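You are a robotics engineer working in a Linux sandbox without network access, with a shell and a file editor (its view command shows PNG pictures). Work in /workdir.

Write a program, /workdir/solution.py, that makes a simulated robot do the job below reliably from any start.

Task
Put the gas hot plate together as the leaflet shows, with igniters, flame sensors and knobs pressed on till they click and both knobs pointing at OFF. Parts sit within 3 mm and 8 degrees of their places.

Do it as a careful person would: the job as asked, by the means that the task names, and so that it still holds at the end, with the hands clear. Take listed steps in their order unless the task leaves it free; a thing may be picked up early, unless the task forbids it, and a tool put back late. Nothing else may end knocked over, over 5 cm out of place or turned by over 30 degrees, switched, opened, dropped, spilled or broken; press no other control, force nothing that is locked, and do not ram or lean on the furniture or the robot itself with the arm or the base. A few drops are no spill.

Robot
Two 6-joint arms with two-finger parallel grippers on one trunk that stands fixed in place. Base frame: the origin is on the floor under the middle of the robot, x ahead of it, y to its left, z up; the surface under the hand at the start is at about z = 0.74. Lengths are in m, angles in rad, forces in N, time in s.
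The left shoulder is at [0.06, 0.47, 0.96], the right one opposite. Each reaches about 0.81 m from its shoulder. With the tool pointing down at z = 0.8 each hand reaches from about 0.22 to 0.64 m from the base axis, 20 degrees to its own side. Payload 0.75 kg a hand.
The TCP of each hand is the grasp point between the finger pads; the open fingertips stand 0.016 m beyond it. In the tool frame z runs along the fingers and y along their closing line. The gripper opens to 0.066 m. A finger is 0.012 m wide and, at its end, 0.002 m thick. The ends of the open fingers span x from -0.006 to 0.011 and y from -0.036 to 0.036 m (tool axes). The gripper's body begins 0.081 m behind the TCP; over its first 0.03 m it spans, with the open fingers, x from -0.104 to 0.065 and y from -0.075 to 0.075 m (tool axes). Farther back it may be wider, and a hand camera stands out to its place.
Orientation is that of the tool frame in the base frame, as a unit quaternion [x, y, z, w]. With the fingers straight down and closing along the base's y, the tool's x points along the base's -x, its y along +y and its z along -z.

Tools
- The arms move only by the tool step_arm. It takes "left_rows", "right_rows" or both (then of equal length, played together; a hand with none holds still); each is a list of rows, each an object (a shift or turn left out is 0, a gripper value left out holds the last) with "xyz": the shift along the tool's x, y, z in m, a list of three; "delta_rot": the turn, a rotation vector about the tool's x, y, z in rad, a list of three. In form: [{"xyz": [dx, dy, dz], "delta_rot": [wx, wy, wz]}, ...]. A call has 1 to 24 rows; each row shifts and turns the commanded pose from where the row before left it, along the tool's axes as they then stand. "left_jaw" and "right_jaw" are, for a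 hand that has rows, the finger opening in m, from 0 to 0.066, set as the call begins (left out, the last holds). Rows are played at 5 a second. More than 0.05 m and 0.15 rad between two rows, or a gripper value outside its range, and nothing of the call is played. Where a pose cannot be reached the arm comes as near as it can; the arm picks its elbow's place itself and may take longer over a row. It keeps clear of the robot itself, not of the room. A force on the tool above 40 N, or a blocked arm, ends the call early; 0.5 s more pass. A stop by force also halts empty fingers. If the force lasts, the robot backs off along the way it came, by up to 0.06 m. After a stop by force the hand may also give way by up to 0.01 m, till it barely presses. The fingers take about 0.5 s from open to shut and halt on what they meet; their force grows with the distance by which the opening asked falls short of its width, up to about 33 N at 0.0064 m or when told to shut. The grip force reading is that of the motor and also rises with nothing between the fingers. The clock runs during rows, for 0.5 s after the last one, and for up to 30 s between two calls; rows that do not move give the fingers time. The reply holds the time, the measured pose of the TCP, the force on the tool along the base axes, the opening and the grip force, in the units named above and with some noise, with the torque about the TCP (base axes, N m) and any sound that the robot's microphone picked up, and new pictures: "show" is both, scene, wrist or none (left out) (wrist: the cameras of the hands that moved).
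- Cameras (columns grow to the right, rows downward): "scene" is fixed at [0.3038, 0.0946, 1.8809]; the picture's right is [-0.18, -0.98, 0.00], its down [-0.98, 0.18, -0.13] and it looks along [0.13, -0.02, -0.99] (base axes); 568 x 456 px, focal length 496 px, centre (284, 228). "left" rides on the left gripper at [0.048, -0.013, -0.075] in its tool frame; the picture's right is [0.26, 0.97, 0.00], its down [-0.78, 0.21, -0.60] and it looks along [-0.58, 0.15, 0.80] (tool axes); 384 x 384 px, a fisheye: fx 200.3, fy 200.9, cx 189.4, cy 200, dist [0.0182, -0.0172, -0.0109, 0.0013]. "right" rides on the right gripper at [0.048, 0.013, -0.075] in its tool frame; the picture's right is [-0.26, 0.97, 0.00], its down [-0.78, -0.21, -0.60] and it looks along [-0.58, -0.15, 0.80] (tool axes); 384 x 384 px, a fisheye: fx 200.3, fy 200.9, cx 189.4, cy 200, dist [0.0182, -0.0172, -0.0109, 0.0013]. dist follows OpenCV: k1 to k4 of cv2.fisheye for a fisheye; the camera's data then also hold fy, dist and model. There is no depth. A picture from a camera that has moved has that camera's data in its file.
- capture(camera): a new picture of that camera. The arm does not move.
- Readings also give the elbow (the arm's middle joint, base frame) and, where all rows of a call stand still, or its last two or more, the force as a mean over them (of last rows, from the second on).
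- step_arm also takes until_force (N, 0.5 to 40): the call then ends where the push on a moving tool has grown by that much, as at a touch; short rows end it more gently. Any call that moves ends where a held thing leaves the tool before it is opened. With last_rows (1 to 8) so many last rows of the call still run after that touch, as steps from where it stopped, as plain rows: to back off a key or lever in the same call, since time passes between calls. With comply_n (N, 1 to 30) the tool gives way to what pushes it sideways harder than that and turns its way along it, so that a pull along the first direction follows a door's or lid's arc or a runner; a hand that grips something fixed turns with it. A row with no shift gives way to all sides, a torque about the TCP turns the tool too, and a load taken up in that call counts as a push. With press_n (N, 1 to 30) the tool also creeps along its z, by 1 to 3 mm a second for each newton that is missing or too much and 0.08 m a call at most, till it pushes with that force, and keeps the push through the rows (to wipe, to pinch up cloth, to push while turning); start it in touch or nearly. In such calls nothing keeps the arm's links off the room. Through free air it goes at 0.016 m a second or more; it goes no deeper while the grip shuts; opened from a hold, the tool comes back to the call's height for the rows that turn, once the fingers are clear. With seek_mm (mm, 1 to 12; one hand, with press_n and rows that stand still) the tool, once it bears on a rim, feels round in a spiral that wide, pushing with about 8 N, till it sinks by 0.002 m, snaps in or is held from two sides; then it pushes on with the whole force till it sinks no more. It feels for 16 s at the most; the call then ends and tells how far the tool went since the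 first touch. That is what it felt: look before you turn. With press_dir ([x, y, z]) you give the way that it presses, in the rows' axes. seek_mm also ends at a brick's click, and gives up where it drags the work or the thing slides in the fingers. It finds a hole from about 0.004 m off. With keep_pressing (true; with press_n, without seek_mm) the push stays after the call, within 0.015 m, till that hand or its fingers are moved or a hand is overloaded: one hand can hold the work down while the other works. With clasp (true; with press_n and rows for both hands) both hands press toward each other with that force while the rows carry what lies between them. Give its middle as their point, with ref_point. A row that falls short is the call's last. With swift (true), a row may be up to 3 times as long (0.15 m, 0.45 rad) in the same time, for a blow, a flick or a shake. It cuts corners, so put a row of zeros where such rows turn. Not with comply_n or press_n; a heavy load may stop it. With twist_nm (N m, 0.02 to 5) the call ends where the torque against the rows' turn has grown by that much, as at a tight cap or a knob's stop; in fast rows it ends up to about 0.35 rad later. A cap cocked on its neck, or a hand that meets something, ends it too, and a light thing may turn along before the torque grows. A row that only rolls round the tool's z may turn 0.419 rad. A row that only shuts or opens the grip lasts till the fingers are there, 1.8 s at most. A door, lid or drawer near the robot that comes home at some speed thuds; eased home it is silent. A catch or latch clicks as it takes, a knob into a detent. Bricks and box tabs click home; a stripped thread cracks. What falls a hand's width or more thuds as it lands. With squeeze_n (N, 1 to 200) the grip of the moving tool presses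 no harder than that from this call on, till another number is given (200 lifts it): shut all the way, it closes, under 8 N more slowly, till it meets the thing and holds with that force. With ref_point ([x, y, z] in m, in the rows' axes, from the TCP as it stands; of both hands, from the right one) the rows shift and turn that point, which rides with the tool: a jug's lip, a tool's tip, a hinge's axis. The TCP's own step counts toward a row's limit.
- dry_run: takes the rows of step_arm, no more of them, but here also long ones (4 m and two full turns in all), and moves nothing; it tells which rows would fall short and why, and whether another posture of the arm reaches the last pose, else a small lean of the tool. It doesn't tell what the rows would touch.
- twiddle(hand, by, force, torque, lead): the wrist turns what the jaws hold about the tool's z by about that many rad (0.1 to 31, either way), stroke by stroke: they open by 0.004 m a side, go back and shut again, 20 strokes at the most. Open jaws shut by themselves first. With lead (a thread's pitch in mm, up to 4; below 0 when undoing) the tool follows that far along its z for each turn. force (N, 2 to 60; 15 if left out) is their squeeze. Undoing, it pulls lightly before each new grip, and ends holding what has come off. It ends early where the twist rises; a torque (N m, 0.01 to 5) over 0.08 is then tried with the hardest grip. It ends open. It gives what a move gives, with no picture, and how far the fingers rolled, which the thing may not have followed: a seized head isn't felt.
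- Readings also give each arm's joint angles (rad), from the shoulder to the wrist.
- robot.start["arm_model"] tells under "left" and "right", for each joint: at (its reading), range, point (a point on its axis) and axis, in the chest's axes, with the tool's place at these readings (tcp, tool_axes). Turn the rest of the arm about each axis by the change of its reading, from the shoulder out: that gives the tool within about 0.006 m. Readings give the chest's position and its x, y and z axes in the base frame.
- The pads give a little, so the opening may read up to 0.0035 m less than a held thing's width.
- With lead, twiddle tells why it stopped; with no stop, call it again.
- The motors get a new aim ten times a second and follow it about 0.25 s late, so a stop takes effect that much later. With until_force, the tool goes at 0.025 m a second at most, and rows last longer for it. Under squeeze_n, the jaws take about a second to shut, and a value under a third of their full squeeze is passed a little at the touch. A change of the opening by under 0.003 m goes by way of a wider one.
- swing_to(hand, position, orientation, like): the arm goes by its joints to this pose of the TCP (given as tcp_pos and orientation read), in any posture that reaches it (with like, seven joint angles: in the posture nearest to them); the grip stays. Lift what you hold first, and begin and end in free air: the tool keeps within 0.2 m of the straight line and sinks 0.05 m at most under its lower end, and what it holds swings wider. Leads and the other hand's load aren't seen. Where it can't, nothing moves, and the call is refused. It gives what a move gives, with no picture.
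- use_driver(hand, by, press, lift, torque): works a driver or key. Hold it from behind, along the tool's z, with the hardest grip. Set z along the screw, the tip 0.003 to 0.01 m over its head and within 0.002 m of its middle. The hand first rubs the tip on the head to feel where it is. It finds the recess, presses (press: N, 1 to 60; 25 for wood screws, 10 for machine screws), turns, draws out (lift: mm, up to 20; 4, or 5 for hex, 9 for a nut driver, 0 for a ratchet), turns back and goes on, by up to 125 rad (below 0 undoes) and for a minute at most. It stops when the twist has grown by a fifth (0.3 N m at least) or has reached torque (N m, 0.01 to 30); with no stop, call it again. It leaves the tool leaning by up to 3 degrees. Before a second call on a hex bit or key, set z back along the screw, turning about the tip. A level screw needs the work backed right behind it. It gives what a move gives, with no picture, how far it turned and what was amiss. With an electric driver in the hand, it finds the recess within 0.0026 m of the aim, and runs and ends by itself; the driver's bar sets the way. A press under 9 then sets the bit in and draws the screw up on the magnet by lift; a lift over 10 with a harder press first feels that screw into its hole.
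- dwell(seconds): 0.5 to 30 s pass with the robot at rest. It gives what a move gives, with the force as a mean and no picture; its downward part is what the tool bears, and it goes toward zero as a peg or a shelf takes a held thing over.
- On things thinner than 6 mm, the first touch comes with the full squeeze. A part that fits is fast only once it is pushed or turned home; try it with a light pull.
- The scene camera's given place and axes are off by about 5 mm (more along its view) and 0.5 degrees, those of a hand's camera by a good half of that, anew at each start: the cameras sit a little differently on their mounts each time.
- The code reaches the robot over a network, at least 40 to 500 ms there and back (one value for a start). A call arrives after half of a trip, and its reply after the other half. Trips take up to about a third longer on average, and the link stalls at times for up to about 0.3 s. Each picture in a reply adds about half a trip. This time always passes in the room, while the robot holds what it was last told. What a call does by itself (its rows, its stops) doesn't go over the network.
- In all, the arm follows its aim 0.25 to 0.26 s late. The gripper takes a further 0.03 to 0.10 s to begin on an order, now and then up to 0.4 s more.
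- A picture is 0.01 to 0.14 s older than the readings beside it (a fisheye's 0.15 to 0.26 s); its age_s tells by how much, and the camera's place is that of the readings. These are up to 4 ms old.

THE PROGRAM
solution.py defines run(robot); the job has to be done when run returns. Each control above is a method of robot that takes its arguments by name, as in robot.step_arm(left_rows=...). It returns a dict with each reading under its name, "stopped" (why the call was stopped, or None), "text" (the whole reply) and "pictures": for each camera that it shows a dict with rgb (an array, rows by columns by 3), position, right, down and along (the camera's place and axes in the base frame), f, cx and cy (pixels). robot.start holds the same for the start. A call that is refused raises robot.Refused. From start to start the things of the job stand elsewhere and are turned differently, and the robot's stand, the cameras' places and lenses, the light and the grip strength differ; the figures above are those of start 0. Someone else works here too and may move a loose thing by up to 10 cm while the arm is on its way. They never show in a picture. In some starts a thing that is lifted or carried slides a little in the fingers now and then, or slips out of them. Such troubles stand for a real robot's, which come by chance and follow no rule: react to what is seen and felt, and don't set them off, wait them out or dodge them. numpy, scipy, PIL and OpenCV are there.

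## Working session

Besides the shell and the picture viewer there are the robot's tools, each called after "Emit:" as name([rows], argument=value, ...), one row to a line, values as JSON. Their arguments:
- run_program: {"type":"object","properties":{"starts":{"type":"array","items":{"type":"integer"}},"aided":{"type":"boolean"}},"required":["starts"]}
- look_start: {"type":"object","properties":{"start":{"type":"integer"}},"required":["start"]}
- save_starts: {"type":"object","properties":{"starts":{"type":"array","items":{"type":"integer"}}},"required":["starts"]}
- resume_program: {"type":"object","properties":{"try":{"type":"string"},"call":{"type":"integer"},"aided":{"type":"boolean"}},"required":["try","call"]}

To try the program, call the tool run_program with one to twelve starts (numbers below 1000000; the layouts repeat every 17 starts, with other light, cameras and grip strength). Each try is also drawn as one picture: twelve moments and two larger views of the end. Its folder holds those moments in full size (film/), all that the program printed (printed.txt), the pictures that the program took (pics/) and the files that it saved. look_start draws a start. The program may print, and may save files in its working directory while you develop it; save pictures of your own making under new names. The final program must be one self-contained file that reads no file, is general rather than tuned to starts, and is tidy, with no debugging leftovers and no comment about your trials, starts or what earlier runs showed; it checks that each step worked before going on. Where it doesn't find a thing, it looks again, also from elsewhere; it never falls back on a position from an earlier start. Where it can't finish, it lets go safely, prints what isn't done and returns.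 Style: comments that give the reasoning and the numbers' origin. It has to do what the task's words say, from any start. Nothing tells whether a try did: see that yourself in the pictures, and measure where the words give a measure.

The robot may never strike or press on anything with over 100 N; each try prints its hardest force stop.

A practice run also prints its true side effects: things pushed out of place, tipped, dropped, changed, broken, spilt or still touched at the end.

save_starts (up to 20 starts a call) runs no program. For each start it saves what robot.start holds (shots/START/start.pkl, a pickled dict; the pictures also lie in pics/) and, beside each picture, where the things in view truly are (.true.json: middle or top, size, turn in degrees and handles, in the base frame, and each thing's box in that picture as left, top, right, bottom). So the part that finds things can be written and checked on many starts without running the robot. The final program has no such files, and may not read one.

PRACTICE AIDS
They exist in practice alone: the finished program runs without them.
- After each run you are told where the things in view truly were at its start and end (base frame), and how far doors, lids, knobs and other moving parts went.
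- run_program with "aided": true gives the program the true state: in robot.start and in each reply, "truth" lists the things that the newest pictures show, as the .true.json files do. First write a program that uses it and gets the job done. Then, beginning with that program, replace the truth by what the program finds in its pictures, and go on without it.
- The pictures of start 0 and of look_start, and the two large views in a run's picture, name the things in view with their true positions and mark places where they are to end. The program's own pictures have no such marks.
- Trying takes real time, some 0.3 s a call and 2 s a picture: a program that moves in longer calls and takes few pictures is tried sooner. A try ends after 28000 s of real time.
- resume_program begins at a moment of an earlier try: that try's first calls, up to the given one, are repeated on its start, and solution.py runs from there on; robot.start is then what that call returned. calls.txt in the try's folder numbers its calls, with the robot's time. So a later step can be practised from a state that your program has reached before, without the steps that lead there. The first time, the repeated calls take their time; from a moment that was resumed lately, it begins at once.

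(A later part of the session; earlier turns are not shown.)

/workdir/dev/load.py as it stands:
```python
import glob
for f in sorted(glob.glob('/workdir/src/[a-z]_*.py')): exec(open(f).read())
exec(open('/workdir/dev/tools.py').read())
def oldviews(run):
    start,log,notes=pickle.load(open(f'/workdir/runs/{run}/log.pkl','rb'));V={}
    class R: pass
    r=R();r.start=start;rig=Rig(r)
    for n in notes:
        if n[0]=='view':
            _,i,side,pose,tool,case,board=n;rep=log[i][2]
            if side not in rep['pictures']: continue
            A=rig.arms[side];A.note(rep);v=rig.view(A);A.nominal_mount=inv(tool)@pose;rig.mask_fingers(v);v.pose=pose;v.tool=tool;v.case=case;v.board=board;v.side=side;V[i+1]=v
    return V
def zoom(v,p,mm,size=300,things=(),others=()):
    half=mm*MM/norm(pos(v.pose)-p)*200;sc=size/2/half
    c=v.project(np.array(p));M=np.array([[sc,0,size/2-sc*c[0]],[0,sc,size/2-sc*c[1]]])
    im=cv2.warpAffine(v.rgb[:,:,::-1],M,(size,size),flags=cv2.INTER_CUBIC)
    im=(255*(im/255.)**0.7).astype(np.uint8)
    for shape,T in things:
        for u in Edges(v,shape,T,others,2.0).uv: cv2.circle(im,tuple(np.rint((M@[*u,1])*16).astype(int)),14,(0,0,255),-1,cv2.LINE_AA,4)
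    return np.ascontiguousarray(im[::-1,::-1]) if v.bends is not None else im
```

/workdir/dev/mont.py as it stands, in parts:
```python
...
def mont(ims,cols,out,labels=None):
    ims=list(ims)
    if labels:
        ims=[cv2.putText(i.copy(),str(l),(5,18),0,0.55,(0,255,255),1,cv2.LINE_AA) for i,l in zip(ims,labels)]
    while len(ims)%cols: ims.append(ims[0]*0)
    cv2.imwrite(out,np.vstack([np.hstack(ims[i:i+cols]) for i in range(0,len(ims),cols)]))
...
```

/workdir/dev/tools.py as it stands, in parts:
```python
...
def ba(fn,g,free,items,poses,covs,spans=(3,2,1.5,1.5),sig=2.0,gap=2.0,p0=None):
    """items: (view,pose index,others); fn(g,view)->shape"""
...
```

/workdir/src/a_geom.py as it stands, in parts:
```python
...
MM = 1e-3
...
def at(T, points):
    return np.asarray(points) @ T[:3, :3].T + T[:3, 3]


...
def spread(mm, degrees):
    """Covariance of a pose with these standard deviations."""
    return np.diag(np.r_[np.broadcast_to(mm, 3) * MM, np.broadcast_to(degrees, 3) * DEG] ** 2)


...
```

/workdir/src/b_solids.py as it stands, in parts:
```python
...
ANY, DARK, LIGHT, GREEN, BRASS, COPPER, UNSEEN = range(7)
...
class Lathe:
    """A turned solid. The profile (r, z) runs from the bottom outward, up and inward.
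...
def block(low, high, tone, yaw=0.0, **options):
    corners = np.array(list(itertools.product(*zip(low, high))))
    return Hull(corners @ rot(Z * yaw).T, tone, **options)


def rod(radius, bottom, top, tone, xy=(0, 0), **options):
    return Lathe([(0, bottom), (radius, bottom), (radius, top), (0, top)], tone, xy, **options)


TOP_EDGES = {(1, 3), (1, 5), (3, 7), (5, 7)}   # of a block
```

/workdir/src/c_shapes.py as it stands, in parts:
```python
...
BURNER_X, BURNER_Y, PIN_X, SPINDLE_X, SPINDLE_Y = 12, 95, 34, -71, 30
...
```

Emit:
run_program(starts=[0,1,3,6,7,8,10,13,16], aided=true)

```text
start 0: the program ran to its end; ended at 69 s after 19 calls; force stops 0; side effects: none; picture: runs/012_start0/film.png
truly, at the start (base frame, m): chrome drip ring middle [0.41, 0.29, 0.759], turned -90.0 degrees; large burner head middle [0.359, 0.16, 0.764], turned 162.0 degrees; large burner cap middle [0.367, -0.013, 0.759], turned -75.0 degrees; iron grate middle [0.654, 0.359, 0.779], turned -19.0 degrees; chrome drip ring middle [0.368, -0.272, 0.759], turned 38.0 degrees; small burner head middle [0.322, -0.146, 0.756], turned -89.0 degrees; small burner cap middle [0.378, 0.071, 0.759], turned -136.0 degrees; iron grate middle [0.633, -0.301, 0.779], turned 17.0 degrees; copper flame sensor middle [0.455, 0.412, 0.766], turned 25.0 degrees; burner knob middle [0.325, 0.389, 0.759], turned 97.0 degrees; white igniter middle [0.307, -0.04, 0.754], turned 81.0 degrees; burner knob middle [0.419, -0.427, 0.758], turned -75.0 degrees; hot plate job board middle [0.5, 0.01, 0.748], turned -90.0 degrees; hot plate case middle [0.555, 0.01, 0.791], turned -90.0 degrees
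truly, at the end (base frame, m): chrome drip ring middle [0.41, 0.29, 0.759], turned -90.0 degrees; large burner head middle [0.359, 0.16, 0.764], turned 162.0 degrees; large burner cap middle [0.367, -0.013, 0.759], turned -75.0 degrees; iron grate middle [0.654, 0.359, 0.779], turned -19.0 degrees; chrome drip ring middle [0.368, -0.272, 0.759], turned 38.0 degrees; small burner head middle [0.322, -0.146, 0.756], turned -89.0 degrees; small burner cap middle [0.378, 0.071, 0.759], turned -136.0 degrees; iron grate middle [0.633, -0.301, 0.779], turned 17.0 degrees; copper flame sensor middle [0.455, 0.412, 0.766], turned 25.0 degrees; burner knob middle [0.325, 0.389, 0.759], turned 97.0 degrees; burner knob middle [0.419, -0.427, 0.758], turned -75.0 degrees
False [ 1.6   0.3  -0.7  -5.33  7.19  2.01] []
False [ 2.   -0.4   0.    1.39  7.88  0.31] []
[0.13 0.5  0.   0.  ] [0.64 0.56 0.   0.  ]
[np.float64(0.9226241618065565), np.float64(0.8122601533433672)]
miss [ 1.29 -1.44 -2.4 ] True [ 0.66  0.78  0.8   0.    1.42 -0.  ]
miss [-0.6   0.21  0.1 ] True [ 0.93  0.8   0.77 -0.04  1.5   0.45]
miss [-1.18  0.26  0.7 ] True [ 0.71  0.32  1.58  0.    1.24 -0.44]
miss [ 0.65 -0.92 -1.  ] True [ 0.26  0.08  1.93 -0.    1.14 -0.35]
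miss [-1.94  0.61  0.1 ] True [ 0.16  0.69  0.96  0.    1.49 -0.18]
miss [-1.61  0.87  0.7 ] True [ 0.44  0.66  1.01 -0.06  1.38  0.56]
fingers 0.9896995267088929
[0.93, None] [0.9, 0.68] [0.91, 0.71] [0.74, 0.75] [None, 0.93] [0.84, 0.9] [-13.01  -9.13  10.55  40.83 -38.37  10.14  -1.54  -4.85   2.93  -8.69   4.01  -1.98   0.12  -5.08   3.62  -0.33   0.62   0.98  -0.52   1.61]
[0.75, None] [ 0.66  0.76  1.11 -0.04  0.81 -0.01]
[0.69, None] [ 0.78  0.71  1.29 -0.54  0.69  0.85]
miss [ 2.42 -0.78 -1.8 ] True [-0.65  0.79  0.79  0.    1.41 -0.  ]
miss [-2.17  2.14  0.9 ] True [-0.91  0.76  0.83  0.04  1.47 -0.45]
miss [ 0.11 -1.48 -0.9 ] True [-0.69  0.32  1.58 -0.    1.24  0.43]
miss [0.66 0.23 0.1 ] True [-0.24  0.08  1.92  0.    1.15  0.35]
miss [-3.04  1.17  0.1 ] True [-0.14  0.71  0.93  0.    1.52  0.17]
miss [ 0.96 -0.65 -0.5 ] True [-0.42  0.67  1.01  0.05  1.37 -0.55]
fingers 0.982702878830307
[0.93, None] [0.91, 0.58] [0.88, 0.62] [0.9, 0.65] [None, 0.75] [0.89, 0.78] [ 13.86  -5.78  12.25 -46.98  26.24  12.68   6.86  -1.03   0.38   2.09   1.52   2.29   3.06  -3.58  -6.94   1.65  -0.99  -1.07  -8.74   5.44]
[555.02   7.95   5.55] [500.13   7.18   4.29] [[0.5, 0.01, 0.748], [0.555, 0.01, 0.791]]

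start 1: the program ran to its end; ended at 63 s after 19 calls; force stops 0; side effects: none; picture: runs/012_start1/film.png
truly, at the start (base frame, m): chrome drip ring middle [0.41, 0.24, 0.759], turned -90.0 degrees; large burner head middle [0.336, 0.119, 0.764], turned 18.0 degrees; large burner cap middle [0.405, -0.126, 0.759], turned -172.0 degrees; iron grate middle [0.635, 0.276, 0.779], turned -147.0 degrees; chrome drip ring middle [0.41, -0.32, 0.759], turned -90.0 degrees; small burner head middle [0.324, -0.165, 0.757], turned 81.0 degrees; small burner cap middle [0.354, 0.01, 0.759], turned 144.0 degrees; iron grate middle [0.617, -0.336, 0.779], turned -114.0 degrees; white igniter middle [0.423, -0.024, 0.766], turned 13.0 degrees; copper flame sensor middle [0.468, 0.381, 0.766], turned 26.0 degrees; burner knob middle [0.366, 0.355, 0.763], turned -138.0 degrees; white igniter middle [0.319, -0.064, 0.745], turned -93.0 degrees; burner knob middle [0.351, -0.438, 0.763], turned 129.0 degrees; hot plate case middle [0.555, -0.04, 0.791], turned -90.0 degrees; hot plate job board middle [0.5, -0.04, 0.748], turned -90.0 degrees
truly, at the end (base frame, m): chrome drip ring middle [0.41, 0.24, 0.759], turned -90.0 degrees; large burner head middle [0.336, 0.119, 0.764], turned 18.0 degrees; large burner cap middle [0.405, -0.126, 0.759], turned -172.0 degrees; iron grate middle [0.635, 0.276, 0.779], turned -147.0 degrees; chrome drip ring middle [0.41, -0.32, 0.759], turned -90.0 degrees; small burner head middle [0.324, -0.165, 0.757], turned 81.0 degrees; small burner cap middle [0.354, 0.01, 0.759], turned 144.0 degrees; iron grate middle [0.617, -0.336, 0.779], turned -114.0 degrees; copper flame sensor middle [0.468, 0.381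, 0.766], turned 26.0 degrees; burner knob middle [0.366, 0.355, 0.763], turned -138.0 degrees; white igniter middle [0.319, -0.064, 0.745], turned -93.0 degrees; burner knob middle [0.351, -0.438, 0.763], turned 129.0 degrees
False [ 2.4  -0.4  -0.1  -1.74  9.84 -0.31] []
False [ 2.   -0.2  -0.5   3.01  5.56  4.25] []
[ 0.12  0.5  -0.04  0.  ] [ 0.55  0.55 -0.04  0.  ]
[np.float64(0.9096998861131005), np.float64(0.8210923124624112)]
miss [-1.09 -1.14 -1.4 ] True [ 0.61  0.68  0.98 -0.    1.34  0.  ]
miss [ 0.4  -1.53  0.6 ] True [ 0.87  0.64  1.05 -0.04  1.37  0.45]
miss [ 1.23  2.49 -0.9 ] True [ 0.63  0.25  1.68  0.    1.21 -0.44]
miss [0.64 0.78 0.5 ] True [ 0.15  0.05  1.95 -0.    1.14 -0.35]
miss [-0.07 -1.21  1.6 ] True [ 0.08  0.67  0.98  0.    1.48 -0.17]
miss [-0.33 -0.08  1.3 ] True [ 0.37  0.6   1.12 -0.06  1.33  0.55]
fingers 0.9887697208205434
[0.9, None] [0.92, 0.62] [0.91, 0.76] [0.82, 0.84] [None, 0.85] [0.83, 0.83] [ 2.61 -6.32  2.28 -4.9  -1.45 12.93  1.32 -0.13  0.75 -4.43  7.13  0.44  0.   -2.06  0.76 -1.64  3.18  5.12 -2.11  1.33]
[0.83, None] [ 0.58  0.64  1.34  0.01  0.67 -0.02]
[0.81, None] [ 0.71  0.59  1.5  -0.56  0.59  0.93]
miss [ 0.07  1.95 -2.5 ] True [-0.71  0.77  0.82 -0.    1.4  -0.  ]
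miss [-0.29  0.6  -1.9 ] True [-0.96  0.79  0.78  0.04  1.49 -0.45]
miss [-0.33 -0.03  1.2 ] True [-0.77  0.41  1.44 -0.    1.3   0.44]
miss [ 0.03 -0.23  1.4 ] True [-0.36  0.11  1.88  0.    1.16  0.35]
miss [ 1.12 -0.89 -0.6 ] True [-0.22  0.74  0.87 -0.    1.53  0.18]
miss [ 3.55 -1.29  0.5 ] True [-0.5   0.75  0.85  0.05  1.44 -0.54]
fingers 0.979962556866989
[0.84, None] [0.81, 0.76] [0.79, 0.68] [0.83, 0.75] [None, 0.84] [0.9, 0.81] [  1.15  -2.72  -0.54  -9.21  -1.64 -63.     0.28   0.4    0.54   7.65   4.88   0.09   1.78  -0.46  -1.14  -1.15  -5.28   2.63  -6.87  -1.83]
[556.77 -40.85   0.44] [501.51 -39.84   0.34] [[0.555, -0.04, 0.791], [0.5, -0.04, 0.748]]

start 3: the program ran to its end; ended at 62 s after 19 calls; force stops 0; side effects: none; picture: runs/012_start3/film.png
truly, at the start (base frame, m): chrome drip ring middle [0.36, 0.29, 0.759], turned -90.0 degrees; large burner head middle [0.354, 0.155, 0.764], turned 77.0 degrees; large burner cap middle [0.34, -0.068, 0.759], turned -90.0 degrees; iron grate middle [0.576, 0.326, 0.779], turned 107.0 degrees; chrome drip ring middle [0.36, -0.27, 0.759], turned -90.0 degrees; small burner head middle [0.465, -0.35, 0.764], turned -84.0 degrees; small burner cap middle [0.276, 0.037, 0.755], turned -101.0 degrees; iron grate middle [0.61, -0.333, 0.779], turned -151.0 degrees; white igniter middle [0.346, 0.073, 0.766], turned 11.0 degrees; copper flame sensor middle [0.438, 0.396, 0.766], turned -123.0 degrees; burner knob middle [0.336, 0.399, 0.763], turned -72.0 degrees; white igniter middle [0.297, -0.011, 0.766], turned -164.0 degrees; burner knob middle [0.288, -0.373, 0.763], turned -74.0 degrees; hot plate case middle [0.505, 0.01, 0.791], turned -90.0 degrees; hot plate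 job board middle [0.45, 0.01, 0.748], turned -90.0 degrees
truly, at the end (base frame, m): chrome drip ring middle [0.36, 0.29, 0.759], turned -90.0 degrees; large burner head middle [0.354, 0.155, 0.764], turned 77.0 degrees; large burner cap middle [0.34, -0.068, 0.759], turned -90.0 degrees; iron grate middle [0.576, 0.326, 0.779], turned 107.0 degrees; chrome drip ring middle [0.36, -0.27, 0.759], turned -90.0 degrees; small burner head middle [0.465, -0.35, 0.764], turned -84.0 degrees; small burner cap middle [0.276, 0.037, 0.755], turned -101.0 degrees; iron grate middle [0.61, -0.333, 0.779], turned -151.0 degrees; copper flame sensor middle [0.438, 0.396, 0.766], turned -123.0 degrees; burner knob middle [0.336, 0.399, 0.763], turned -72.0 degrees; copper flame sensor middle [0.403, -0.397, 0.766], turned -149.0 degrees; burner knob middle [0.288, -0.373, 0.763], turned -74.0 degrees
False [ 3.5   0.5  -0.5   1.27  4.29 -4.25] []
False [ 2.6   0.6  -1.    3.36  7.53  2.28] []
[0.13 0.46 0.01 0.  ] [0.59 0.51 0.   0.  ]
[np.float64(0.8703873346052453), np.float64(0.8379323276242688)]
miss [-0.4  -0.96 -1.3 ] True [ 0.72  0.64  1.05 -0.    1.31  0.  ]
miss [-0.6  -0.06  0.1 ] True [ 0.99  0.67  0.99 -0.04  1.4   0.46]
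miss [-0.3   0.74  0.7 ] True [ 0.79  0.23  1.72 -0.    1.2  -0.43]
miss [ 0.71  0.94 -0.7 ] True [ 0.31 -0.05  2.08  0.    1.11 -0.35]
miss [ 0.01 -1.56  0.7 ] True [ 0.17  0.51  1.27 -0.    1.36 -0.18]
miss [ 0.01 -0.06  0.2 ] True [ 0.48  0.51  1.28 -0.06  1.26  0.56]
fingers 0.987443132230072
[0.92, None] [0.9, 0.78] [0.92, 0.6] [0.84, 0.77] [None, 0.87] [0.84, 0.78] [ -6.23   0.95   8.78  15.13 -13.9  -31.3    2.13  -3.56   1.64  -5.27   2.27  -0.95  -0.02  -2.78  -0.5   -2.64   4.38   2.97 -17.51  -2.97]
[0.82, None] [ 0.71  0.61  1.39 -0.02  0.66  0.04]
[0.9, None] [ 0.84  0.57  1.54 -0.59  0.58  1.  ]
miss [ 1.25  0.6  -0.4 ] True [-0.7   0.61  1.1  -0.    1.29 -0.  ]
miss [-0.49  1.48 -0.7 ] True [-0.98  0.63  1.08  0.04  1.36 -0.45]
miss [ 0.51 -1.08 -0.1 ] True [-0.77  0.2   1.76 -0.    1.18  0.44]
miss [0.96 0.25 0.2 ] True [-0.28 -0.07  2.1   0.    1.11  0.35]
miss [-1.87 -0.5   1.3 ] True [-0.15  0.5   1.28  0.    1.36  0.17]
miss [-0.26  0.32  0.6 ] True [-0.46  0.48  1.32  0.06  1.25 -0.57]
fingers 0.9838915012641303
[0.95, None] [0.93, 0.74] [0.91, 0.51] [0.77, 0.75] [None, 0.89] [0.9, 0.84] [  5.31   2.14   1.3  -28.76  -2.79 -10.66   2.54  -0.61   1.31   7.1    3.59   0.85   1.25  -2.88  -3.9   -0.11   2.64   2.   -14.89  -4.08]
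[506.93   6.97  -1.1 ] [452.31   7.13  -1.43] [[0.505, 0.01, 0.791], [0.45, 0.01, 0.748]]

start 6: the program ran to its end; ended at 65 s after 20 calls; force stops 0; side effects: none; picture: runs/012_start6/film.png
truly, at the start (base frame, m): chrome drip ring middle [0.41, 0.34, 0.759], turned -90.0 degrees; large burner head middle [0.323, 0.227, 0.758], turned 172.0 degrees; large burner cap middle [0.39, -0.018, 0.759], turned -90.0 degrees; iron grate middle [0.61, 0.362, 0.779], turned 75.0 degrees; chrome drip ring middle [0.41, -0.22, 0.759], turned -90.0 degrees; small burner head middle [0.39, -0.1, 0.764], turned -90.0 degrees; small burner cap middle [0.416, 0.223, 0.759], turned -115.0 degrees; iron grate middle [0.58, -0.226, 0.779], turned -90.0 degrees; white igniter middle [0.343, 0.073, 0.766], turned 46.0 degrees; burner knob middle [0.388, 0.456, 0.763], turned 167.0 degrees; white igniter middle [0.405, 0.056, 0.766], turned -41.0 degrees; copper flame sensor middle [0.537, -0.331, 0.766], turned -62.0 degrees; burner knob middle [0.323, -0.361, 0.759], turned 172.0 degrees; hot plate job board middle [0.5, 0.06, 0.748], turned -90.0 degrees; hot plate case middle [0.555, 0.06, 0.791], turned -90.0 degrees
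truly, at the end (base frame, m): chrome drip ring middle [0.41, 0.34, 0.759], turned -90.0 degrees; large burner head middle [0.323, 0.227, 0.758], turned 172.0 degrees; large burner cap middle [0.39, -0.018, 0.759], turned -90.0 degrees; iron grate middle [0.61, 0.362, 0.779], turned 75.0 degrees; chrome drip ring middle [0.41, -0.22, 0.759], turned -90.0 degrees; small burner head middle [0.39, -0.1, 0.764], turned -90.0 degrees; small burner cap middle [0.416, 0.223, 0.759], turned -115.0 degrees; iron grate middle [0.58, -0.226, 0.779], turned -90.0 degrees; copper flame sensor middle [0.548, 0.491, 0.754], turned -121.0 degrees; burner knob middle [0.388, 0.456, 0.763], turned 167.0 degrees; copper flame sensor middle [0.537, -0.331, 0.766], turned -62.0 degrees; burner knob middle [0.323, -0.361, 0.759], turned 172.0 degrees
False [ 1.6  -0.2  -0.4  -3.36  7.53 -6.22] []
False [ 2.3  -0.2  -0.6   0.12 12.16  2.28] []
[0.13 0.5  0.06 0.  ] [0.51 0.55 0.05 0.  ]
[np.float64(0.9219737838941369), np.float64(0.8591822869495586)]
miss [ 1.32 -1.62 -1.4 ] True [0.73 0.78 0.8  0.01 1.42 0.  ]
miss [ 0.3  -0.82 -1.5 ] True [ 0.98  0.8   0.77 -0.04  1.5   0.44]
miss [-0.92 -1.3   1.2 ] True [ 0.79  0.43  1.41 -0.    1.31 -0.44]
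miss [ 3.35  2.64 -0.  ] True [ 0.41  0.13  1.85  0.    1.16 -0.35]
miss [ 1.2  -0.78  2.4 ] True [ 0.25  0.73  0.88 -0.    1.53 -0.17]
miss [ 0.82  4.5  -1.1 ] True [ 0.53  0.78  0.81 -0.06  1.46  0.54]
fingers 0.9878914848458786
[0.93, 0.64] [0.84, 0.77] [0.89, 0.73] [0.8, 0.77] [None, 0.92] [0.81, 0.84] [  6.14   1.9   14.5  -36.27 -14.92   5.15  -0.58  -0.79   3.03  -8.92  -6.25   1.1   -1.58   1.68  -1.15  -1.14  -0.29   3.34  -4.31   6.78]
[0.83, None] [ 0.7   0.86  0.9   0.05  0.88 -0.01]
[0.91, None] [ 0.81  0.78  1.15 -0.41  0.71  0.79]
miss [-0.47 -0.33 -3.5 ] True [-0.59  0.65  1.06  0.    1.3  -0.01]
miss [-2.71 -0.69  0.2 ] True [-0.86  0.59  1.15  0.04  1.33 -0.46]
miss [ 1.62 -0.19  0.7 ] True [-0.59  0.22  1.73  0.    1.19  0.44]
miss [-2.24 -3.04  2.  ] True [-0.11  0.04  1.97  0.    1.14  0.34]
miss [-0.09  2.73  1.2 ] True [-0.04  0.67  0.99 -0.    1.48  0.19]
miss [-0.88  2.97 -2.5 ] True [-0.33  0.58  1.17  0.06  1.3  -0.56]
fingers 0.9799350878561824
[0.94, 0.7] [0.93, 0.73] [0.87, 0.69] [None, 0.81] [None, 0.88] [0.9, 0.78] [ -9.12  -4.71  10.23  27.19   7.3  -14.67   3.39  -3.59   4.33   9.07   5.25  -1.49   2.49   0.56   0.37   1.45   2.92  -1.15  -1.68   0.78]
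[554.04  57.07  -1.9 ] [499.03  57.25  -2.21] [[0.5, 0.06, 0.748], [0.555, 0.06, 0.791]]

start 7: the program ran to its end; ended at 64 s after 19 calls; force stops 0; side effects: none; picture: runs/012_start7/film.png
truly, at the start (base frame, m): chrome drip ring middle [0.36, 0.29, 0.759], turned -90.0 degrees; large burner head middle [0.34, 0.17, 0.764], turned -90.0 degrees; large burner cap middle [0.351, -0.05, 0.759], turned 168.0 degrees; iron grate middle [0.597, 0.359, 0.779], turned 115.0 degrees; chrome drip ring middle [0.345, -0.271, 0.759], turned -107.0 degrees; small burner head middle [0.368, -0.145, 0.764], turned 37.0 degrees; small burner cap middle [0.276, 0.094, 0.755], turned 106.0 degrees; iron grate middle [0.601, -0.279, 0.779], turned 84.0 degrees; white igniter middle [0.269, -0.002, 0.754], turned 121.0 degrees; copper flame sensor middle [0.433, 0.397, 0.766], turned -25.0 degrees; burner knob middle [0.382, 0.39, 0.763], turned 116.0 degrees; white igniter middle [0.27, -0.054, 0.745], turned 91.0 degrees; copper flame sensor middle [0.453, -0.311, 0.766], turned -76.0 degrees; burner knob middle [0.404, -0.41, 0.763], turned -70.0 degrees; hot plate case middle [0.505, 0.01, 0.791], turned -90.0 degrees; hot plate job board middle [0.45, 0.01, 0.748], turned -90.0 degrees
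truly, at the end (base frame, m): chrome drip ring middle [0.36, 0.29, 0.759], turned -90.0 degrees; large burner cap middle [0.351, -0.05, 0.759], turned 168.0 degrees; iron grate middle [0.597, 0.359, 0.779], turned 115.0 degrees; chrome drip ring middle [0.345, -0.271, 0.759], turned -107.0 degrees; small burner head middle [0.368, -0.145, 0.764], turned 37.0 degrees; iron grate middle [0.601, -0.279, 0.779], turned 84.0 degrees; copper flame sensor middle [0.433, 0.397, 0.766], turned -25.0 degrees; burner knob middle [0.382, 0.39, 0.763], turned 116.0 degrees; copper flame sensor middle [0.453, -0.311, 0.766], turned -76.0 degrees; burner knob middle [0.404, -0.41, 0.763], turned -70.0 degrees
False [ 2.3   0.2   0.2  -0.7   3.94  1.66] []
False [ 2.9  -0.1  -0.6  -0.92  6.26  4.25] []
[0.11 0.46 0.   0.  ] [0.34 0.52 0.   0.  ]
[np.float64(0.8872830974647204), np.float64(0.6681033125557543)]
miss [-0.61 -1.67 -0.9 ] True [0.72 0.64 1.06 0.   1.3  0.  ]
miss [-1.51  0.68 -1.2 ] True [ 1.    0.67  1.   -0.04  1.39  0.45]
miss [ 1.28  0.63 -0.4 ] True [ 0.79  0.23  1.71 -0.    1.2  -0.43]
miss [-2.18 -0.75 -0.8 ] True [ 0.32 -0.07  2.11  0.    1.11 -0.35]
miss [1.45 2.8  2.2 ] True [ 0.18  0.51  1.26  0.    1.37 -0.18]
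miss [ 0.92 -0.97  0.6 ] True [ 0.48  0.5   1.29 -0.06  1.26  0.56]
fingers 0.9933649730265357
[0.94, None] [0.95, 0.81] [0.95, 0.71] [0.86, 0.74] [None, 0.85] [0.88, 0.77] [-1.5  -2.16  6.77 -4.72 27.02 10.95  5.06 -2.05  0.95 -5.94 -0.52 -0.19  2.9  -0.94 -0.55  4.53 -0.89  1.98 -2.94  2.02]
[0.88, None] [ 0.71  0.59  1.42  0.01  0.61 -0.01]
[0.85, None] [ 0.84  0.55  1.57 -0.59  0.53  0.98]
miss [-3.51 -4.33 -2.9 ] True [-0.72  0.6   1.13  0.    1.27 -0.01]
miss [ 2.05  0.89 -1.8 ] True [-0.99  0.62  1.09  0.04  1.35 -0.45]
miss [ 0.86 -0.45  2.1 ] True [-0.77  0.18  1.77 -0.    1.19  0.44]
miss [-1.67 -0.33  0.2 ] True [-0.28 -0.09  2.13 -0.    1.11  0.35]
miss [-1.78  2.39 -0.3 ] True [-0.15  0.48  1.32  0.    1.34  0.19]
miss [ 1.86  1.74 -2.3 ] True [-0.46  0.47  1.34  0.05  1.23 -0.56]
fingers 0.9848215743737266
[0.95, None] [0.91, 0.79] [0.91, 0.72] [0.85, 0.88] [None, 0.82] [0.95, 0.75] [-11.16   3.47   5.05  34.34  14.26 -11.53   2.36  -3.96   1.63  10.17  -0.48  -1.77   2.66   0.47  -1.36  -2.38   0.11   3.   -11.91  -2.91]
[503.33   7.46  -0.05] [448.6    7.72  -0.81] [[0.505, 0.01, 0.791], [0.45, 0.01, 0.748]]

start 8: the program ran to its end; ended at 69 s after 19 calls; force stops 0; side effects: none; picture: runs/012_start8/film.png
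truly, at the start (base frame, m): chrome drip ring middle [0.36, 0.34, 0.759], turned -90.0 degrees; large burner head middle [0.308, 0.204, 0.764], turned -40.0 degrees; large burner cap middle [0.34, -0.018, 0.759], turned -90.0 degrees; iron grate middle [0.546, 0.38, 0.779], turned 93.0 degrees; chrome drip ring middle [0.36, -0.22, 0.759], turned -90.0 degrees; small burner head middle [0.34, -0.1, 0.764], turned -90.0 degrees; small burner cap middle [0.276, 0.069, 0.755], turned 151.0 degrees; iron grate middle [0.53, -0.226, 0.779], turned -90.0 degrees; white igniter middle [0.27, 0.144, 0.745], turned 86.0 degrees; copper flame sensor middle [0.434, 0.441, 0.766], turned 58.0 degrees; burner knob middle [0.312, 0.449, 0.763], turned -89.0 degrees; white igniter middle [0.272, 0.005, 0.754], turned 111.0 degrees; copper flame sensor middle [0.5, -0.352, 0.766], turned 37.0 degrees; burner knob middle [0.405, -0.34, 0.763], turned 48.0 degrees; hot plate case middle [0.505, 0.06, 0.791], turned -90.0 degrees; hot plate job board middle [0.45, 0.06, 0.748], turned -90.0 degrees
truly, at the end (base frame, m): chrome drip ring middle [0.36, 0.34, 0.759], turned -90.0 degrees; large burner head middle [0.308, 0.204, 0.764], turned -40.0 degrees; large burner cap middle [0.34, -0.018, 0.759], turned -90.0 degrees; iron grate middle [0.546, 0.38, 0.779], turned 93.0 degrees; chrome drip ring middle [0.36, -0.22, 0.759], turned -90.0 degrees; small burner head middle [0.34, -0.1, 0.764], turned -90.0 degrees; small burner cap middle [0.276, 0.069, 0.755], turned 151.0 degrees; iron grate middle [0.53, -0.226, 0.779], turned -90.0 degrees; white igniter middle [0.27, 0.144, 0.745], turned 86.0 degrees; copper flame sensor middle [0.434, 0.441, 0.766], turned 58.0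 degrees; burner knob middle [0.312, 0.449, 0.763], turned -89.0 degrees; copper flame sensor middle [0.5, -0.352, 0.766], turned 37.0 degrees; burner knob middle [0.405, -0.34, 0.763], turned 48.0 degrees
False [ 1.8  -1.   -0.3  -2.09 11.82 -4.25] []
False [ 2.4  -0.3   0.3  -0.58  8.22 -1.66] []
[0.09 0.46 0.07 0.  ] [0.57 0.51 0.06 0.  ]
[np.float64(0.8425582230492148), np.float64(0.5856604648729865)]
miss [-0.8  -0.57 -2.5 ] True [0.79 0.79 0.8  0.   1.43 0.  ]
miss [-0.48 -0.58 -1.  ] True [ 1.05  0.79  0.78 -0.04  1.5   0.45]
miss [1.44 1.36 0.9 ] True [ 0.87  0.36  1.5  -0.    1.26 -0.44]
miss [-0.08 -0.3   0.2 ] True [ 0.47  0.02  2.    0.    1.12 -0.35]
miss [-1.23 -0.02  0.4 ] True [ 0.29  0.58  1.16 -0.    1.4  -0.18]
miss [ 0.92 -0.86 -0.6 ] True [ 0.57  0.63  1.06 -0.05  1.36  0.55]
fingers 0.9692760347578585
[0.87, None] [0.89, 0.61] [0.88, 0.59] [0.8, 0.79] [None, 0.93] [0.8, 0.77] [ -8.2    3.19   7.48  35.8   -7.44  -4.85   5.44   2.41   3.77 -10.22  -4.34  -1.11  -2.27   0.11   1.93  -0.23  -1.82  -1.57  -3.1   -3.11]
[0.8, None] [ 0.78  0.72  1.18 -0.02  0.75  0.  ]
[0.79, None] [ 0.9   0.67  1.35 -0.54  0.63  0.89]
miss [-0.27  0.34 -1.  ] True [-0.62  0.48  1.34 -0.    1.19 -0.  ]
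miss [ 0.48 -0.28 -1.6 ] True [-0.92  0.46  1.36  0.04  1.24 -0.46]
miss [-1.03 -0.14 -0.7 ] True [-0.65  0.08  1.92  0.    1.14  0.43]
miss [ 0.08 -0.76  0.7 ] True [-0.09 -0.11  2.14  0.    1.11  0.35]
miss [-1.3   0.12 -0.1 ] True [-0.03  0.48  1.33 -0.    1.34  0.17]
miss [-0.53 -0.23  0.3 ] True [-0.36  0.41  1.44  0.06  1.2  -0.57]
fingers 0.960357149163777
[0.92, None] [0.87, 0.6] [0.84, 0.57] [None, 0.75] [None, 0.82] [0.93, 0.63] [ -0.16  -0.36   2.3    1.79 -12.33  25.2    1.06   2.07   2.11   7.4    1.22   0.02   0.91   2.46   3.44  -0.26  -3.24  -2.87   2.3   -0.95]
[508.56  63.53   1.91] [454.11  62.87   2.1 ] [[0.505, 0.06, 0.791], [0.45, 0.06, 0.748]]

start 10: the program ran to its end; ended at 66 s after 19 calls; force stops 0; side effects: none; picture: runs/012_start10/film.png
truly, at the start (base frame, m): chrome drip ring middle [0.436, 0.299, 0.759], turned -98.0 degrees; large burner head middle [0.39, 0.17, 0.764], turned -90.0 degrees; large burner cap middle [0.409, -0.023, 0.759], turned -174.0 degrees; iron grate middle [0.645, 0.368, 0.779], turned 134.0 degrees; chrome drip ring middle [0.41, -0.27, 0.759], turned -90.0 degrees; small burner head middle [0.499, -0.449, 0.752], turned -6.0 degrees; small burner cap middle [0.351, 0.071, 0.759], turned 176.0 degrees; iron grate middle [0.649, -0.344, 0.779], turned 47.0 degrees; white igniter middle [0.318, -0.053, 0.745], turned -90.0 degrees; copper flame sensor middle [0.467, 0.426, 0.766], turned 135.0 degrees; burner knob middle [0.365, 0.42, 0.763], turned 27.0 degrees; white igniter middle [0.339, -0.109, 0.766], turned -72.0 degrees; copper flame sensor middle [0.445, -0.352, 0.766], turned 77.0 degrees; burner knob middle [0.326, -0.414, 0.759], turned 30.0 degrees; hot plate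 job board middle [0.5, 0.01, 0.748], turned -90.0 degrees; hot plate case middle [0.555, 0.01, 0.791], turned -90.0 degrees
truly, at the end (base frame, m): chrome drip ring middle [0.436, 0.299, 0.759], turned -98.0 degrees; large burner head middle [0.39, 0.17, 0.764], turned -90.0 degrees; large burner cap middle [0.409, -0.023, 0.759], turned -174.0 degrees; iron grate middle [0.645, 0.368, 0.779], turned 134.0 degrees; chrome drip ring middle [0.41, -0.27, 0.759], turned -90.0 degrees; small burner head middle [0.499, -0.449, 0.752], turned -6.0 degrees; small burner cap middle [0.351, 0.071, 0.759], turned 176.0 degrees; iron grate middle [0.649, -0.344, 0.779], turned 47.0 degrees; white igniter middle [0.318, -0.053, 0.745], turned -90.0 degrees; copper flame sensor middle [0.467, 0.426, 0.766], turned 135.0 degrees; burner knob middle [0.365, 0.42, 0.763], turned 27.0 degrees; white igniter middle [0.339, -0.109, 0.766], turned -72.0 degrees; copper flame sensor middle [0.445, -0.352, 0.766], turned 77.0 degrees; burner knob middle [0.326, -0.414, 0.759], turned 30.0 degrees
False [ 2.1  -0.1  -0.1  -2.09 11.81  1.66] []
False [ 2.1  -0.5  -0.7   3.01  5.56  2.28] []
[0.15 0.51 0.02 0.  ] [0.57 0.56 0.02 0.  ]
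[np.float64(0.8218206241290489), np.float64(0.7924813875997377)]
miss [ 0.66  0.87 -0.9 ] True [0.67 0.78 0.8  0.   1.42 0.  ]
miss [ 0.12 -0.21  0.1 ] True [ 0.93  0.8   0.76 -0.04  1.5   0.45]
miss [-1.52  1.06 -0.1 ] True [ 0.72  0.35  1.53 -0.    1.26 -0.43]
miss [-0.44  0.44 -0.2 ] True [ 0.28  0.1   1.9   0.    1.15 -0.35]
miss [-0.66 -0.88 -1.  ] True [ 0.17  0.73  0.88 -0.    1.53 -0.18]
miss [ 1.18 -0.23  0.8 ] True [ 0.45  0.7   0.94 -0.05  1.41  0.55]
fingers 0.9822501107766741
[0.9, None] [0.89, 0.76] [0.91, 0.69] [0.8, 0.82] [None, 0.81] [0.81, 0.79] [  0.82  -3.56   9.58  -1.15   1.23  -3.42   5.19   2.17   4.4  -10.38   0.84   0.25  -1.24  -1.52  -2.47   4.16  -0.21   1.78   2.42   2.65]
[0.79, None] [ 0.66  0.72  1.17  0.01  0.74 -0.  ]
[0.73, None] [ 0.77  0.67  1.35 -0.51  0.62  0.88]
miss [ 1.32  0.94 -2.3 ] True [-0.64  0.78  0.81 -0.    1.42  0.  ]
miss [-1.35 -1.    1.  ] True [-0.91  0.74  0.86  0.04  1.45 -0.46]
miss [ 1.98 -0.91  0.8 ] True [-0.68  0.3   1.6   0.    1.23  0.44]
miss [-0.1  -0.71  0.1 ] True [-0.23  0.07  1.93  0.    1.14  0.35]
miss [-3.    0.87 -0.2 ] True [-0.13  0.69  0.95  0.    1.5   0.17]
miss [ 1.36 -0.44 -0.3 ] True [-0.41  0.66  1.02  0.05  1.37 -0.55]
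fingers 0.985673578588639
[0.96, None] [0.83, 0.73] [0.86, 0.61] [0.74, 0.6] [None, 0.77] [0.96, 0.71] [ 16.61  -2.28   3.6  -66.65 -12.85  76.78   0.74   3.9   -2.27   0.44  -0.3    2.67   2.94   0.64  -1.19   0.42  -3.24  -0.97 -13.19   0.67]
[557.29  10.47   1.9 ] [502.8    9.95   0.47] [[0.5, 0.01, 0.748], [0.555, 0.01, 0.791]]

start 13: the program ran to its end; ended at 67 s after 19 calls; force stops 0; side effects: none; picture: runs/012_start13/film.png
truly, at the start (base frame, m): chrome drip ring middle [0.46, 0.29, 0.759], turned -90.0 degrees; large burner head middle [0.394, 0.16, 0.764], turned 5.0 degrees; large burner cap middle [0.44, -0.068, 0.759], turned -90.0 degrees; iron grate middle [0.651, 0.332, 0.779], turned 8.0 degrees; chrome drip ring middle [0.46, -0.27, 0.759], turned -90.0 degrees; small burner head middle [0.401, -0.133, 0.764], turned 94.0 degrees; small burner cap middle [0.44, 0.088, 0.759], turned -90.0 degrees; iron grate middle [0.68, -0.345, 0.779], turned 5.0 degrees; white igniter middle [0.397, 0.106, 0.766], turned 81.0 degrees; copper flame sensor middle [0.469, 0.406, 0.766], turned -31.0 degrees; burner knob middle [0.375, 0.396, 0.759], turned -75.0 degrees; white igniter middle [0.39, 0.0, 0.766], turned -46.0 degrees; copper flame sensor middle [0.453, -0.406, 0.766], turned -9.0 degrees; burner knob middle [0.409, -0.386, 0.763], turned -29.0 degrees; hot plate job board middle [0.55, 0.01, 0.748], turned -90.0 degrees; hot plate case middle [0.605, 0.01, 0.791], turned -90.0 degrees
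truly, at the end (base frame, m): chrome drip ring middle [0.46, 0.29, 0.759], turned -90.0 degrees; large burner head middle [0.394, 0.16, 0.764], turned 5.0 degrees; large burner cap middle [0.44, -0.068, 0.759], turned -90.0 degrees; iron grate middle [0.651, 0.332, 0.779], turned 8.0 degrees; chrome drip ring middle [0.46, -0.27, 0.759], turned -90.0 degrees; small burner head middle [0.401, -0.133, 0.764], turned 94.0 degrees; small burner cap middle [0.44, 0.088, 0.759], turned -90.0 degrees; iron grate middle [0.68, -0.345, 0.779], turned 5.0 degrees; white igniter middle [0.397, 0.106, 0.766], turned 81.0 degrees; copper flame sensor middle [0.469, 0.406, 0.766], turned -31.0 degrees; burner knob middle [0.375, 0.396, 0.759], turned -75.0 degrees; white igniter middle [0.39, 0.0, 0.766], turned -46.0 degrees; copper flame sensor middle [0.453, -0.406, 0.766], turned -9.0 degrees; burner knob middle [0.409, -0.386, 0.763], turned -29.0 degrees
False [ 1.8  -0.3  -0.5  -1.39  7.88 -0.31] []
False [ 1.8   0.9  -0.5   1.39  7.88  2.28] []
[0.1  0.55 0.01 0.  ] [0.55 0.6  0.01 0.  ]
[np.float64(0.9071280999590234), np.float64(0.5815164633166852)]
miss [-0.85 -0.96 -2.1 ] True [0.63 0.78 0.81 0.   1.42 0.  ]
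miss [ 1.05  0.8  -1.2 ] True [ 0.87  0.8   0.77 -0.04  1.49  0.45]
miss [-0.94  0.36  0.8 ] True [ 0.65  0.46  1.35 -0.    1.33 -0.43]
miss [ 0.25 -0.07  0.3 ] True [ 0.25  0.23  1.71  0.    1.2  -0.36]
miss [-0.02  0.3   1.1 ] True [ 0.16  0.79  0.77 -0.    1.58 -0.17]
miss [-0.31  0.49  0.  ] True [ 0.41  0.8   0.76 -0.05  1.49  0.54]
fingers 0.9798675346296862
[0.91, 0.67] [0.82, 0.66] [0.87, 0.63] [0.75, 0.69] [None, 0.76] [0.84, 0.82] [ -1.11  -5.32  14.45  16.43 -13.37  36.95   2.56  -2.78   3.74  -6.18   0.9   -0.27  -1.51  -2.43  -3.66  -1.27  -1.92   0.74  -3.05   3.5 ]
[0.77, None] [ 0.62  0.92  0.8  -0.02  0.93 -0.03]
[0.8, None] [ 0.72  0.83  1.06 -0.45  0.76  0.75]
miss [-1.54  0.83 -1.7 ] True [-0.6   0.78  0.81 -0.    1.42 -0.  ]
miss [ 1.   -0.07 -0.8 ] True [-0.85  0.8   0.77  0.04  1.5  -0.44]
miss [-0.45 -0.39  0.8 ] True [-0.62  0.42  1.42  0.    1.3   0.43]
miss [ 0.5  -0.21  0.2 ] True [-0.21  0.21  1.75 -0.    1.19  0.35]
miss [0.12 0.44 0.4 ] True [-0.12  0.79  0.78 -0.    1.58  0.17]
miss [-1.14  0.01 -0.2 ] True [-0.39  0.8   0.76  0.06  1.5  -0.54]
fingers 0.9852877473127831
[0.88, 0.66] [0.86, 0.69] [0.85, 0.72] [None, 0.77] [None, 0.83] [0.94, 0.78] [ -1.48   0.27  -0.22  11.6    2.58 -52.58  -0.68  -2.37   1.38   9.04   1.57  -0.42   2.96   0.07  -5.25   0.14   0.56   1.47   0.45  -0.86]
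[605.64   9.18   1.91] [550.33   9.52   1.4 ] [[0.55, 0.01, 0.748], [0.605, 0.01, 0.791]]

start 16: the program ran to its end; ended at 64 s after 19 calls; force stops 0; side effects: none; picture: runs/012_start16/film.png
truly, at the start (base frame, m): chrome drip ring middle [0.41, 0.24, 0.759], turned -90.0 degrees; large burner head middle [0.326, 0.056, 0.76], turned 156.0 degrees; large burner cap middle [0.39, -0.118, 0.759], turned -90.0 degrees; iron grate middle [0.603, 0.325, 0.779], turned -94.0 degrees; chrome drip ring middle [0.41, -0.32, 0.759], turned -90.0 degrees; small burner head middle [0.39, -0.2, 0.764], turned -90.0 degrees; small burner cap middle [0.323, -0.199, 0.753], turned -25.0 degrees; iron grate middle [0.58, -0.326, 0.779], turned -90.0 degrees; white igniter middle [0.313, -0.025, 0.754], turned -171.0 degrees; copper flame sensor middle [0.428, 0.375, 0.766], turned -84.0 degrees; burner knob middle [0.353, 0.38, 0.763], turned 139.0 degrees; white igniter middle [0.339, -0.139, 0.766], turned -115.0 degrees; burner knob middle [0.343, -0.437, 0.763], turned 83.0 degrees; hot plate case middle [0.555, -0.04, 0.791], turned -90.0 degrees; hot plate job board middle [0.5, -0.04, 0.748], turned -90.0 degrees
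truly, at the end (base frame, m): chrome drip ring middle [0.41, 0.24, 0.759], turned -90.0 degrees; large burner head middle [0.326, 0.056, 0.76], turned 156.0 degrees; large burner cap middle [0.39, -0.118, 0.759], turned -90.0 degrees; iron grate middle [0.603, 0.325, 0.779], turned -94.0 degrees; chrome drip ring middle [0.41, -0.32, 0.759], turned -90.0 degrees; small burner head middle [0.39, -0.2, 0.764], turned -90.0 degrees; small burner cap middle [0.323, -0.199, 0.753], turned -25.0 degrees; iron grate middle [0.58, -0.326, 0.779], turned -90.0 degrees; copper flame sensor middle [0.428, 0.375, 0.766], turned -84.0 degrees; burner knob middle [0.353, 0.38, 0.763], turned 139.0 degrees; white igniter middle [0.339, -0.139, 0.766], turned -115.0 degrees; burner knob middle [0.343, -0.437, 0.763], turned 83.0 degrees
False [ 2.4  -0.1  -0.1   0.92  6.26 -4.25] []
False [ 2.3   0.4  -0.7   0.12 12.16  2.28] []
[ 0.14  0.51 -0.03  0.  ] [ 0.51  0.56 -0.04  0.  ]
[np.float64(0.9124631091226197), np.float64(0.8110483983134432)]
miss [-0.06 -0.05 -2.3 ] True [0.61 0.73 0.91 0.   1.36 0.  ]
miss [-0.58  0.05 -2.  ] True [ 0.87  0.69  0.97 -0.04  1.41  0.46]
miss [-0.37 -0.22  1.1 ] True [ 0.63  0.26  1.66  0.    1.22 -0.44]
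miss [-0.38 -0.29  0.3 ] True [ 0.16  0.07  1.93  0.    1.14 -0.35]
miss [0.36 1.2  0.9 ] True [ 0.09  0.71  0.93 -0.    1.5  -0.17]
miss [-1.35 -0.61  1.1 ] True [ 0.37  0.63  1.07 -0.05  1.36  0.56]
fingers 0.9917218010272271
[0.82, None] [0.91, 0.73] [0.85, 0.72] [None, 0.79] [None, 0.94] [0.85, 0.9] [-26.95  -6.15  14.39  79.98  17.42 -55.35   7.95   1.2    1.59  -2.22  -0.7   -4.42  -1.6    1.31  -0.67   1.69  -5.09   0.72  -2.65   4.01]
[0.58, None] [ 0.62  0.64  1.34 -0.08  0.65  0.06]
[0.6, None] [ 0.75  0.59  1.5  -0.65  0.55  1.01]
miss [0.48 0.8  0.  ] True [-0.71  0.78  0.8  -0.    1.42 -0.  ]
miss [-0.38 -0.69 -2.2 ] True [-0.96  0.8   0.76  0.04  1.5  -0.45]
miss [ 0.78 -0.68 -0.2 ] True [-0.76  0.41  1.44  0.    1.29  0.43]
miss [-0.53  0.17  0.4 ] True [-0.35  0.11  1.87 -0.    1.15  0.35]
miss [-0.58 -0.82  0.6 ] True [-0.22  0.75  0.85  0.    1.54  0.17]
miss [ 0.89  1.03 -0.3 ] True [-0.49  0.76  0.83  0.05  1.46 -0.54]
fingers 0.9898783359301282
[0.91, None] [0.75, 0.75] [0.54, 0.8] [0.66, 0.78] [None, 0.68] [0.93, 0.7] [  7.8  -14.    17.   -38.45 -23.4  -49.61   2.34   3.59  -0.94   7.62  -3.56   1.1    1.44  -0.49   2.04  -0.19  -1.13  -1.79   3.51  12.76]
[557.16 -38.43  -1.46] [502.3  -37.88  -1.41] [[0.555, -0.04, 0.791], [0.5, -0.04, 0.748]]
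```

```bash
cd /workdir && cat > tmp/z.py <<'EOF'
exec(open('dev/load.py').read());exec(open('dev/par.py').read())
vs=[]
for s in (1,3,6,7,10):
    V=oldviews(f'012_start{s}');k=sorted(V);vs+=[V[i] for i in k if V[i].side=='right'][-2:]
for s in (3,7): 
    V=oldviews(f'012_start{s}');k=sorted(V);vs+=[V[i] for i in k if V[i].side=='left'][:1]
V=oldviews('011_start4');vs+=[V[i] for i in (42,43,64,65)]
def case_f(g,v=None):
    shape = [block((-94.2, -179.2, -3), (94.2, 179.2, -0.6), LIGHT, lines=TOP_EDGES),block((-93.7, -178.7, -54), (93.7, 178.7, -3), UNSEEN)]
    for side, bore,pf,pr,ro in ((1, g['b1'],g['f1'],g['r1'],g['o1']), (-1, g['b2'],g['f2'],g['r2'],g['o2'])):
        burner, spindle = (BURNER_X, side * BURNER_Y), (SPINDLE_X, side * SPINDLE_Y)
        neck = [(0, 6), (ro, 6), (ro, 18), (bore + g['c'], 18), (bore, 18-g['c']), (bore, 6), (0, 6)]
        shape += [Lathe([(0,0),(g['R'],0),(g['R'],g['hw']),(g['R']-g['ht']+g['hw'],g['ht']),(0,g['ht'])],DARK,burner),
                  Lathe(neck, ANY, burner, rims=(1,), walls=(1,), creases=(4,)),
                  rod(g['jr'], 6, g['jh'], BRASS, burner, walls=(),rims=(2,)),
                  rod(1.25, 6, g['ph'], BRASS, (BURNER_X + pr, side * BURNER_Y)),
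                  rod(1.25, 6, g['ph'], ANY, (BURNER_X - pf, side * BURNER_Y)),
                  rod(5.8, 0, 1.5, DARK, spindle),
                  rod(2.6, 1.5, g['sh'], BRASS, spindle)]
    return shape
g=dict(b1=12.3,b2=9.5,o1=17,o2=16,f1=34,r1=34,f2=30,r2=30,c=2,R=40,hw=4,ht=5,jr=3.4,jh=6.8,ph=14,sh=11.6)
g,poses=ba(case_f,g,['b1','b2','o1','o2','f1','f2','r1','r2','R','ph'],[(v,i,()) for i,v in enumerate(vs)],[v.case for v in vs],spread(1,.3),(3,2,2,1.5,1.5))
ims=[]
for k in (0,1,2,3,4,5,6,7):
    v,P=vs[k],poses[k];ims.append(zoom(v,at(P,np.array([12,-95,5])*MM),48,400,[(case_f(g),P)] if k%2 else []))
mont(ims,4,'tmp/m.png')
EOF
python3 tmp/z.py
```

```text
span 3 rms 0.43 n 5446
span 2 rms 0.325 n 5042
span 2 rms 0.311 n 5152
span 1.5 rms 0.265 n 4669
span 1.5 rms 0.263 n 4685
b1=12.15(0.02) b2=9.30(0.04) o1=16.78(0.03) o2=16.97(0.03) f1=33.47(0.07) f2=30.42(0.07) r1=33.52(0.10) r2=30.49(0.13) R=39.83(0.01) ph=14.25(0.08)
```

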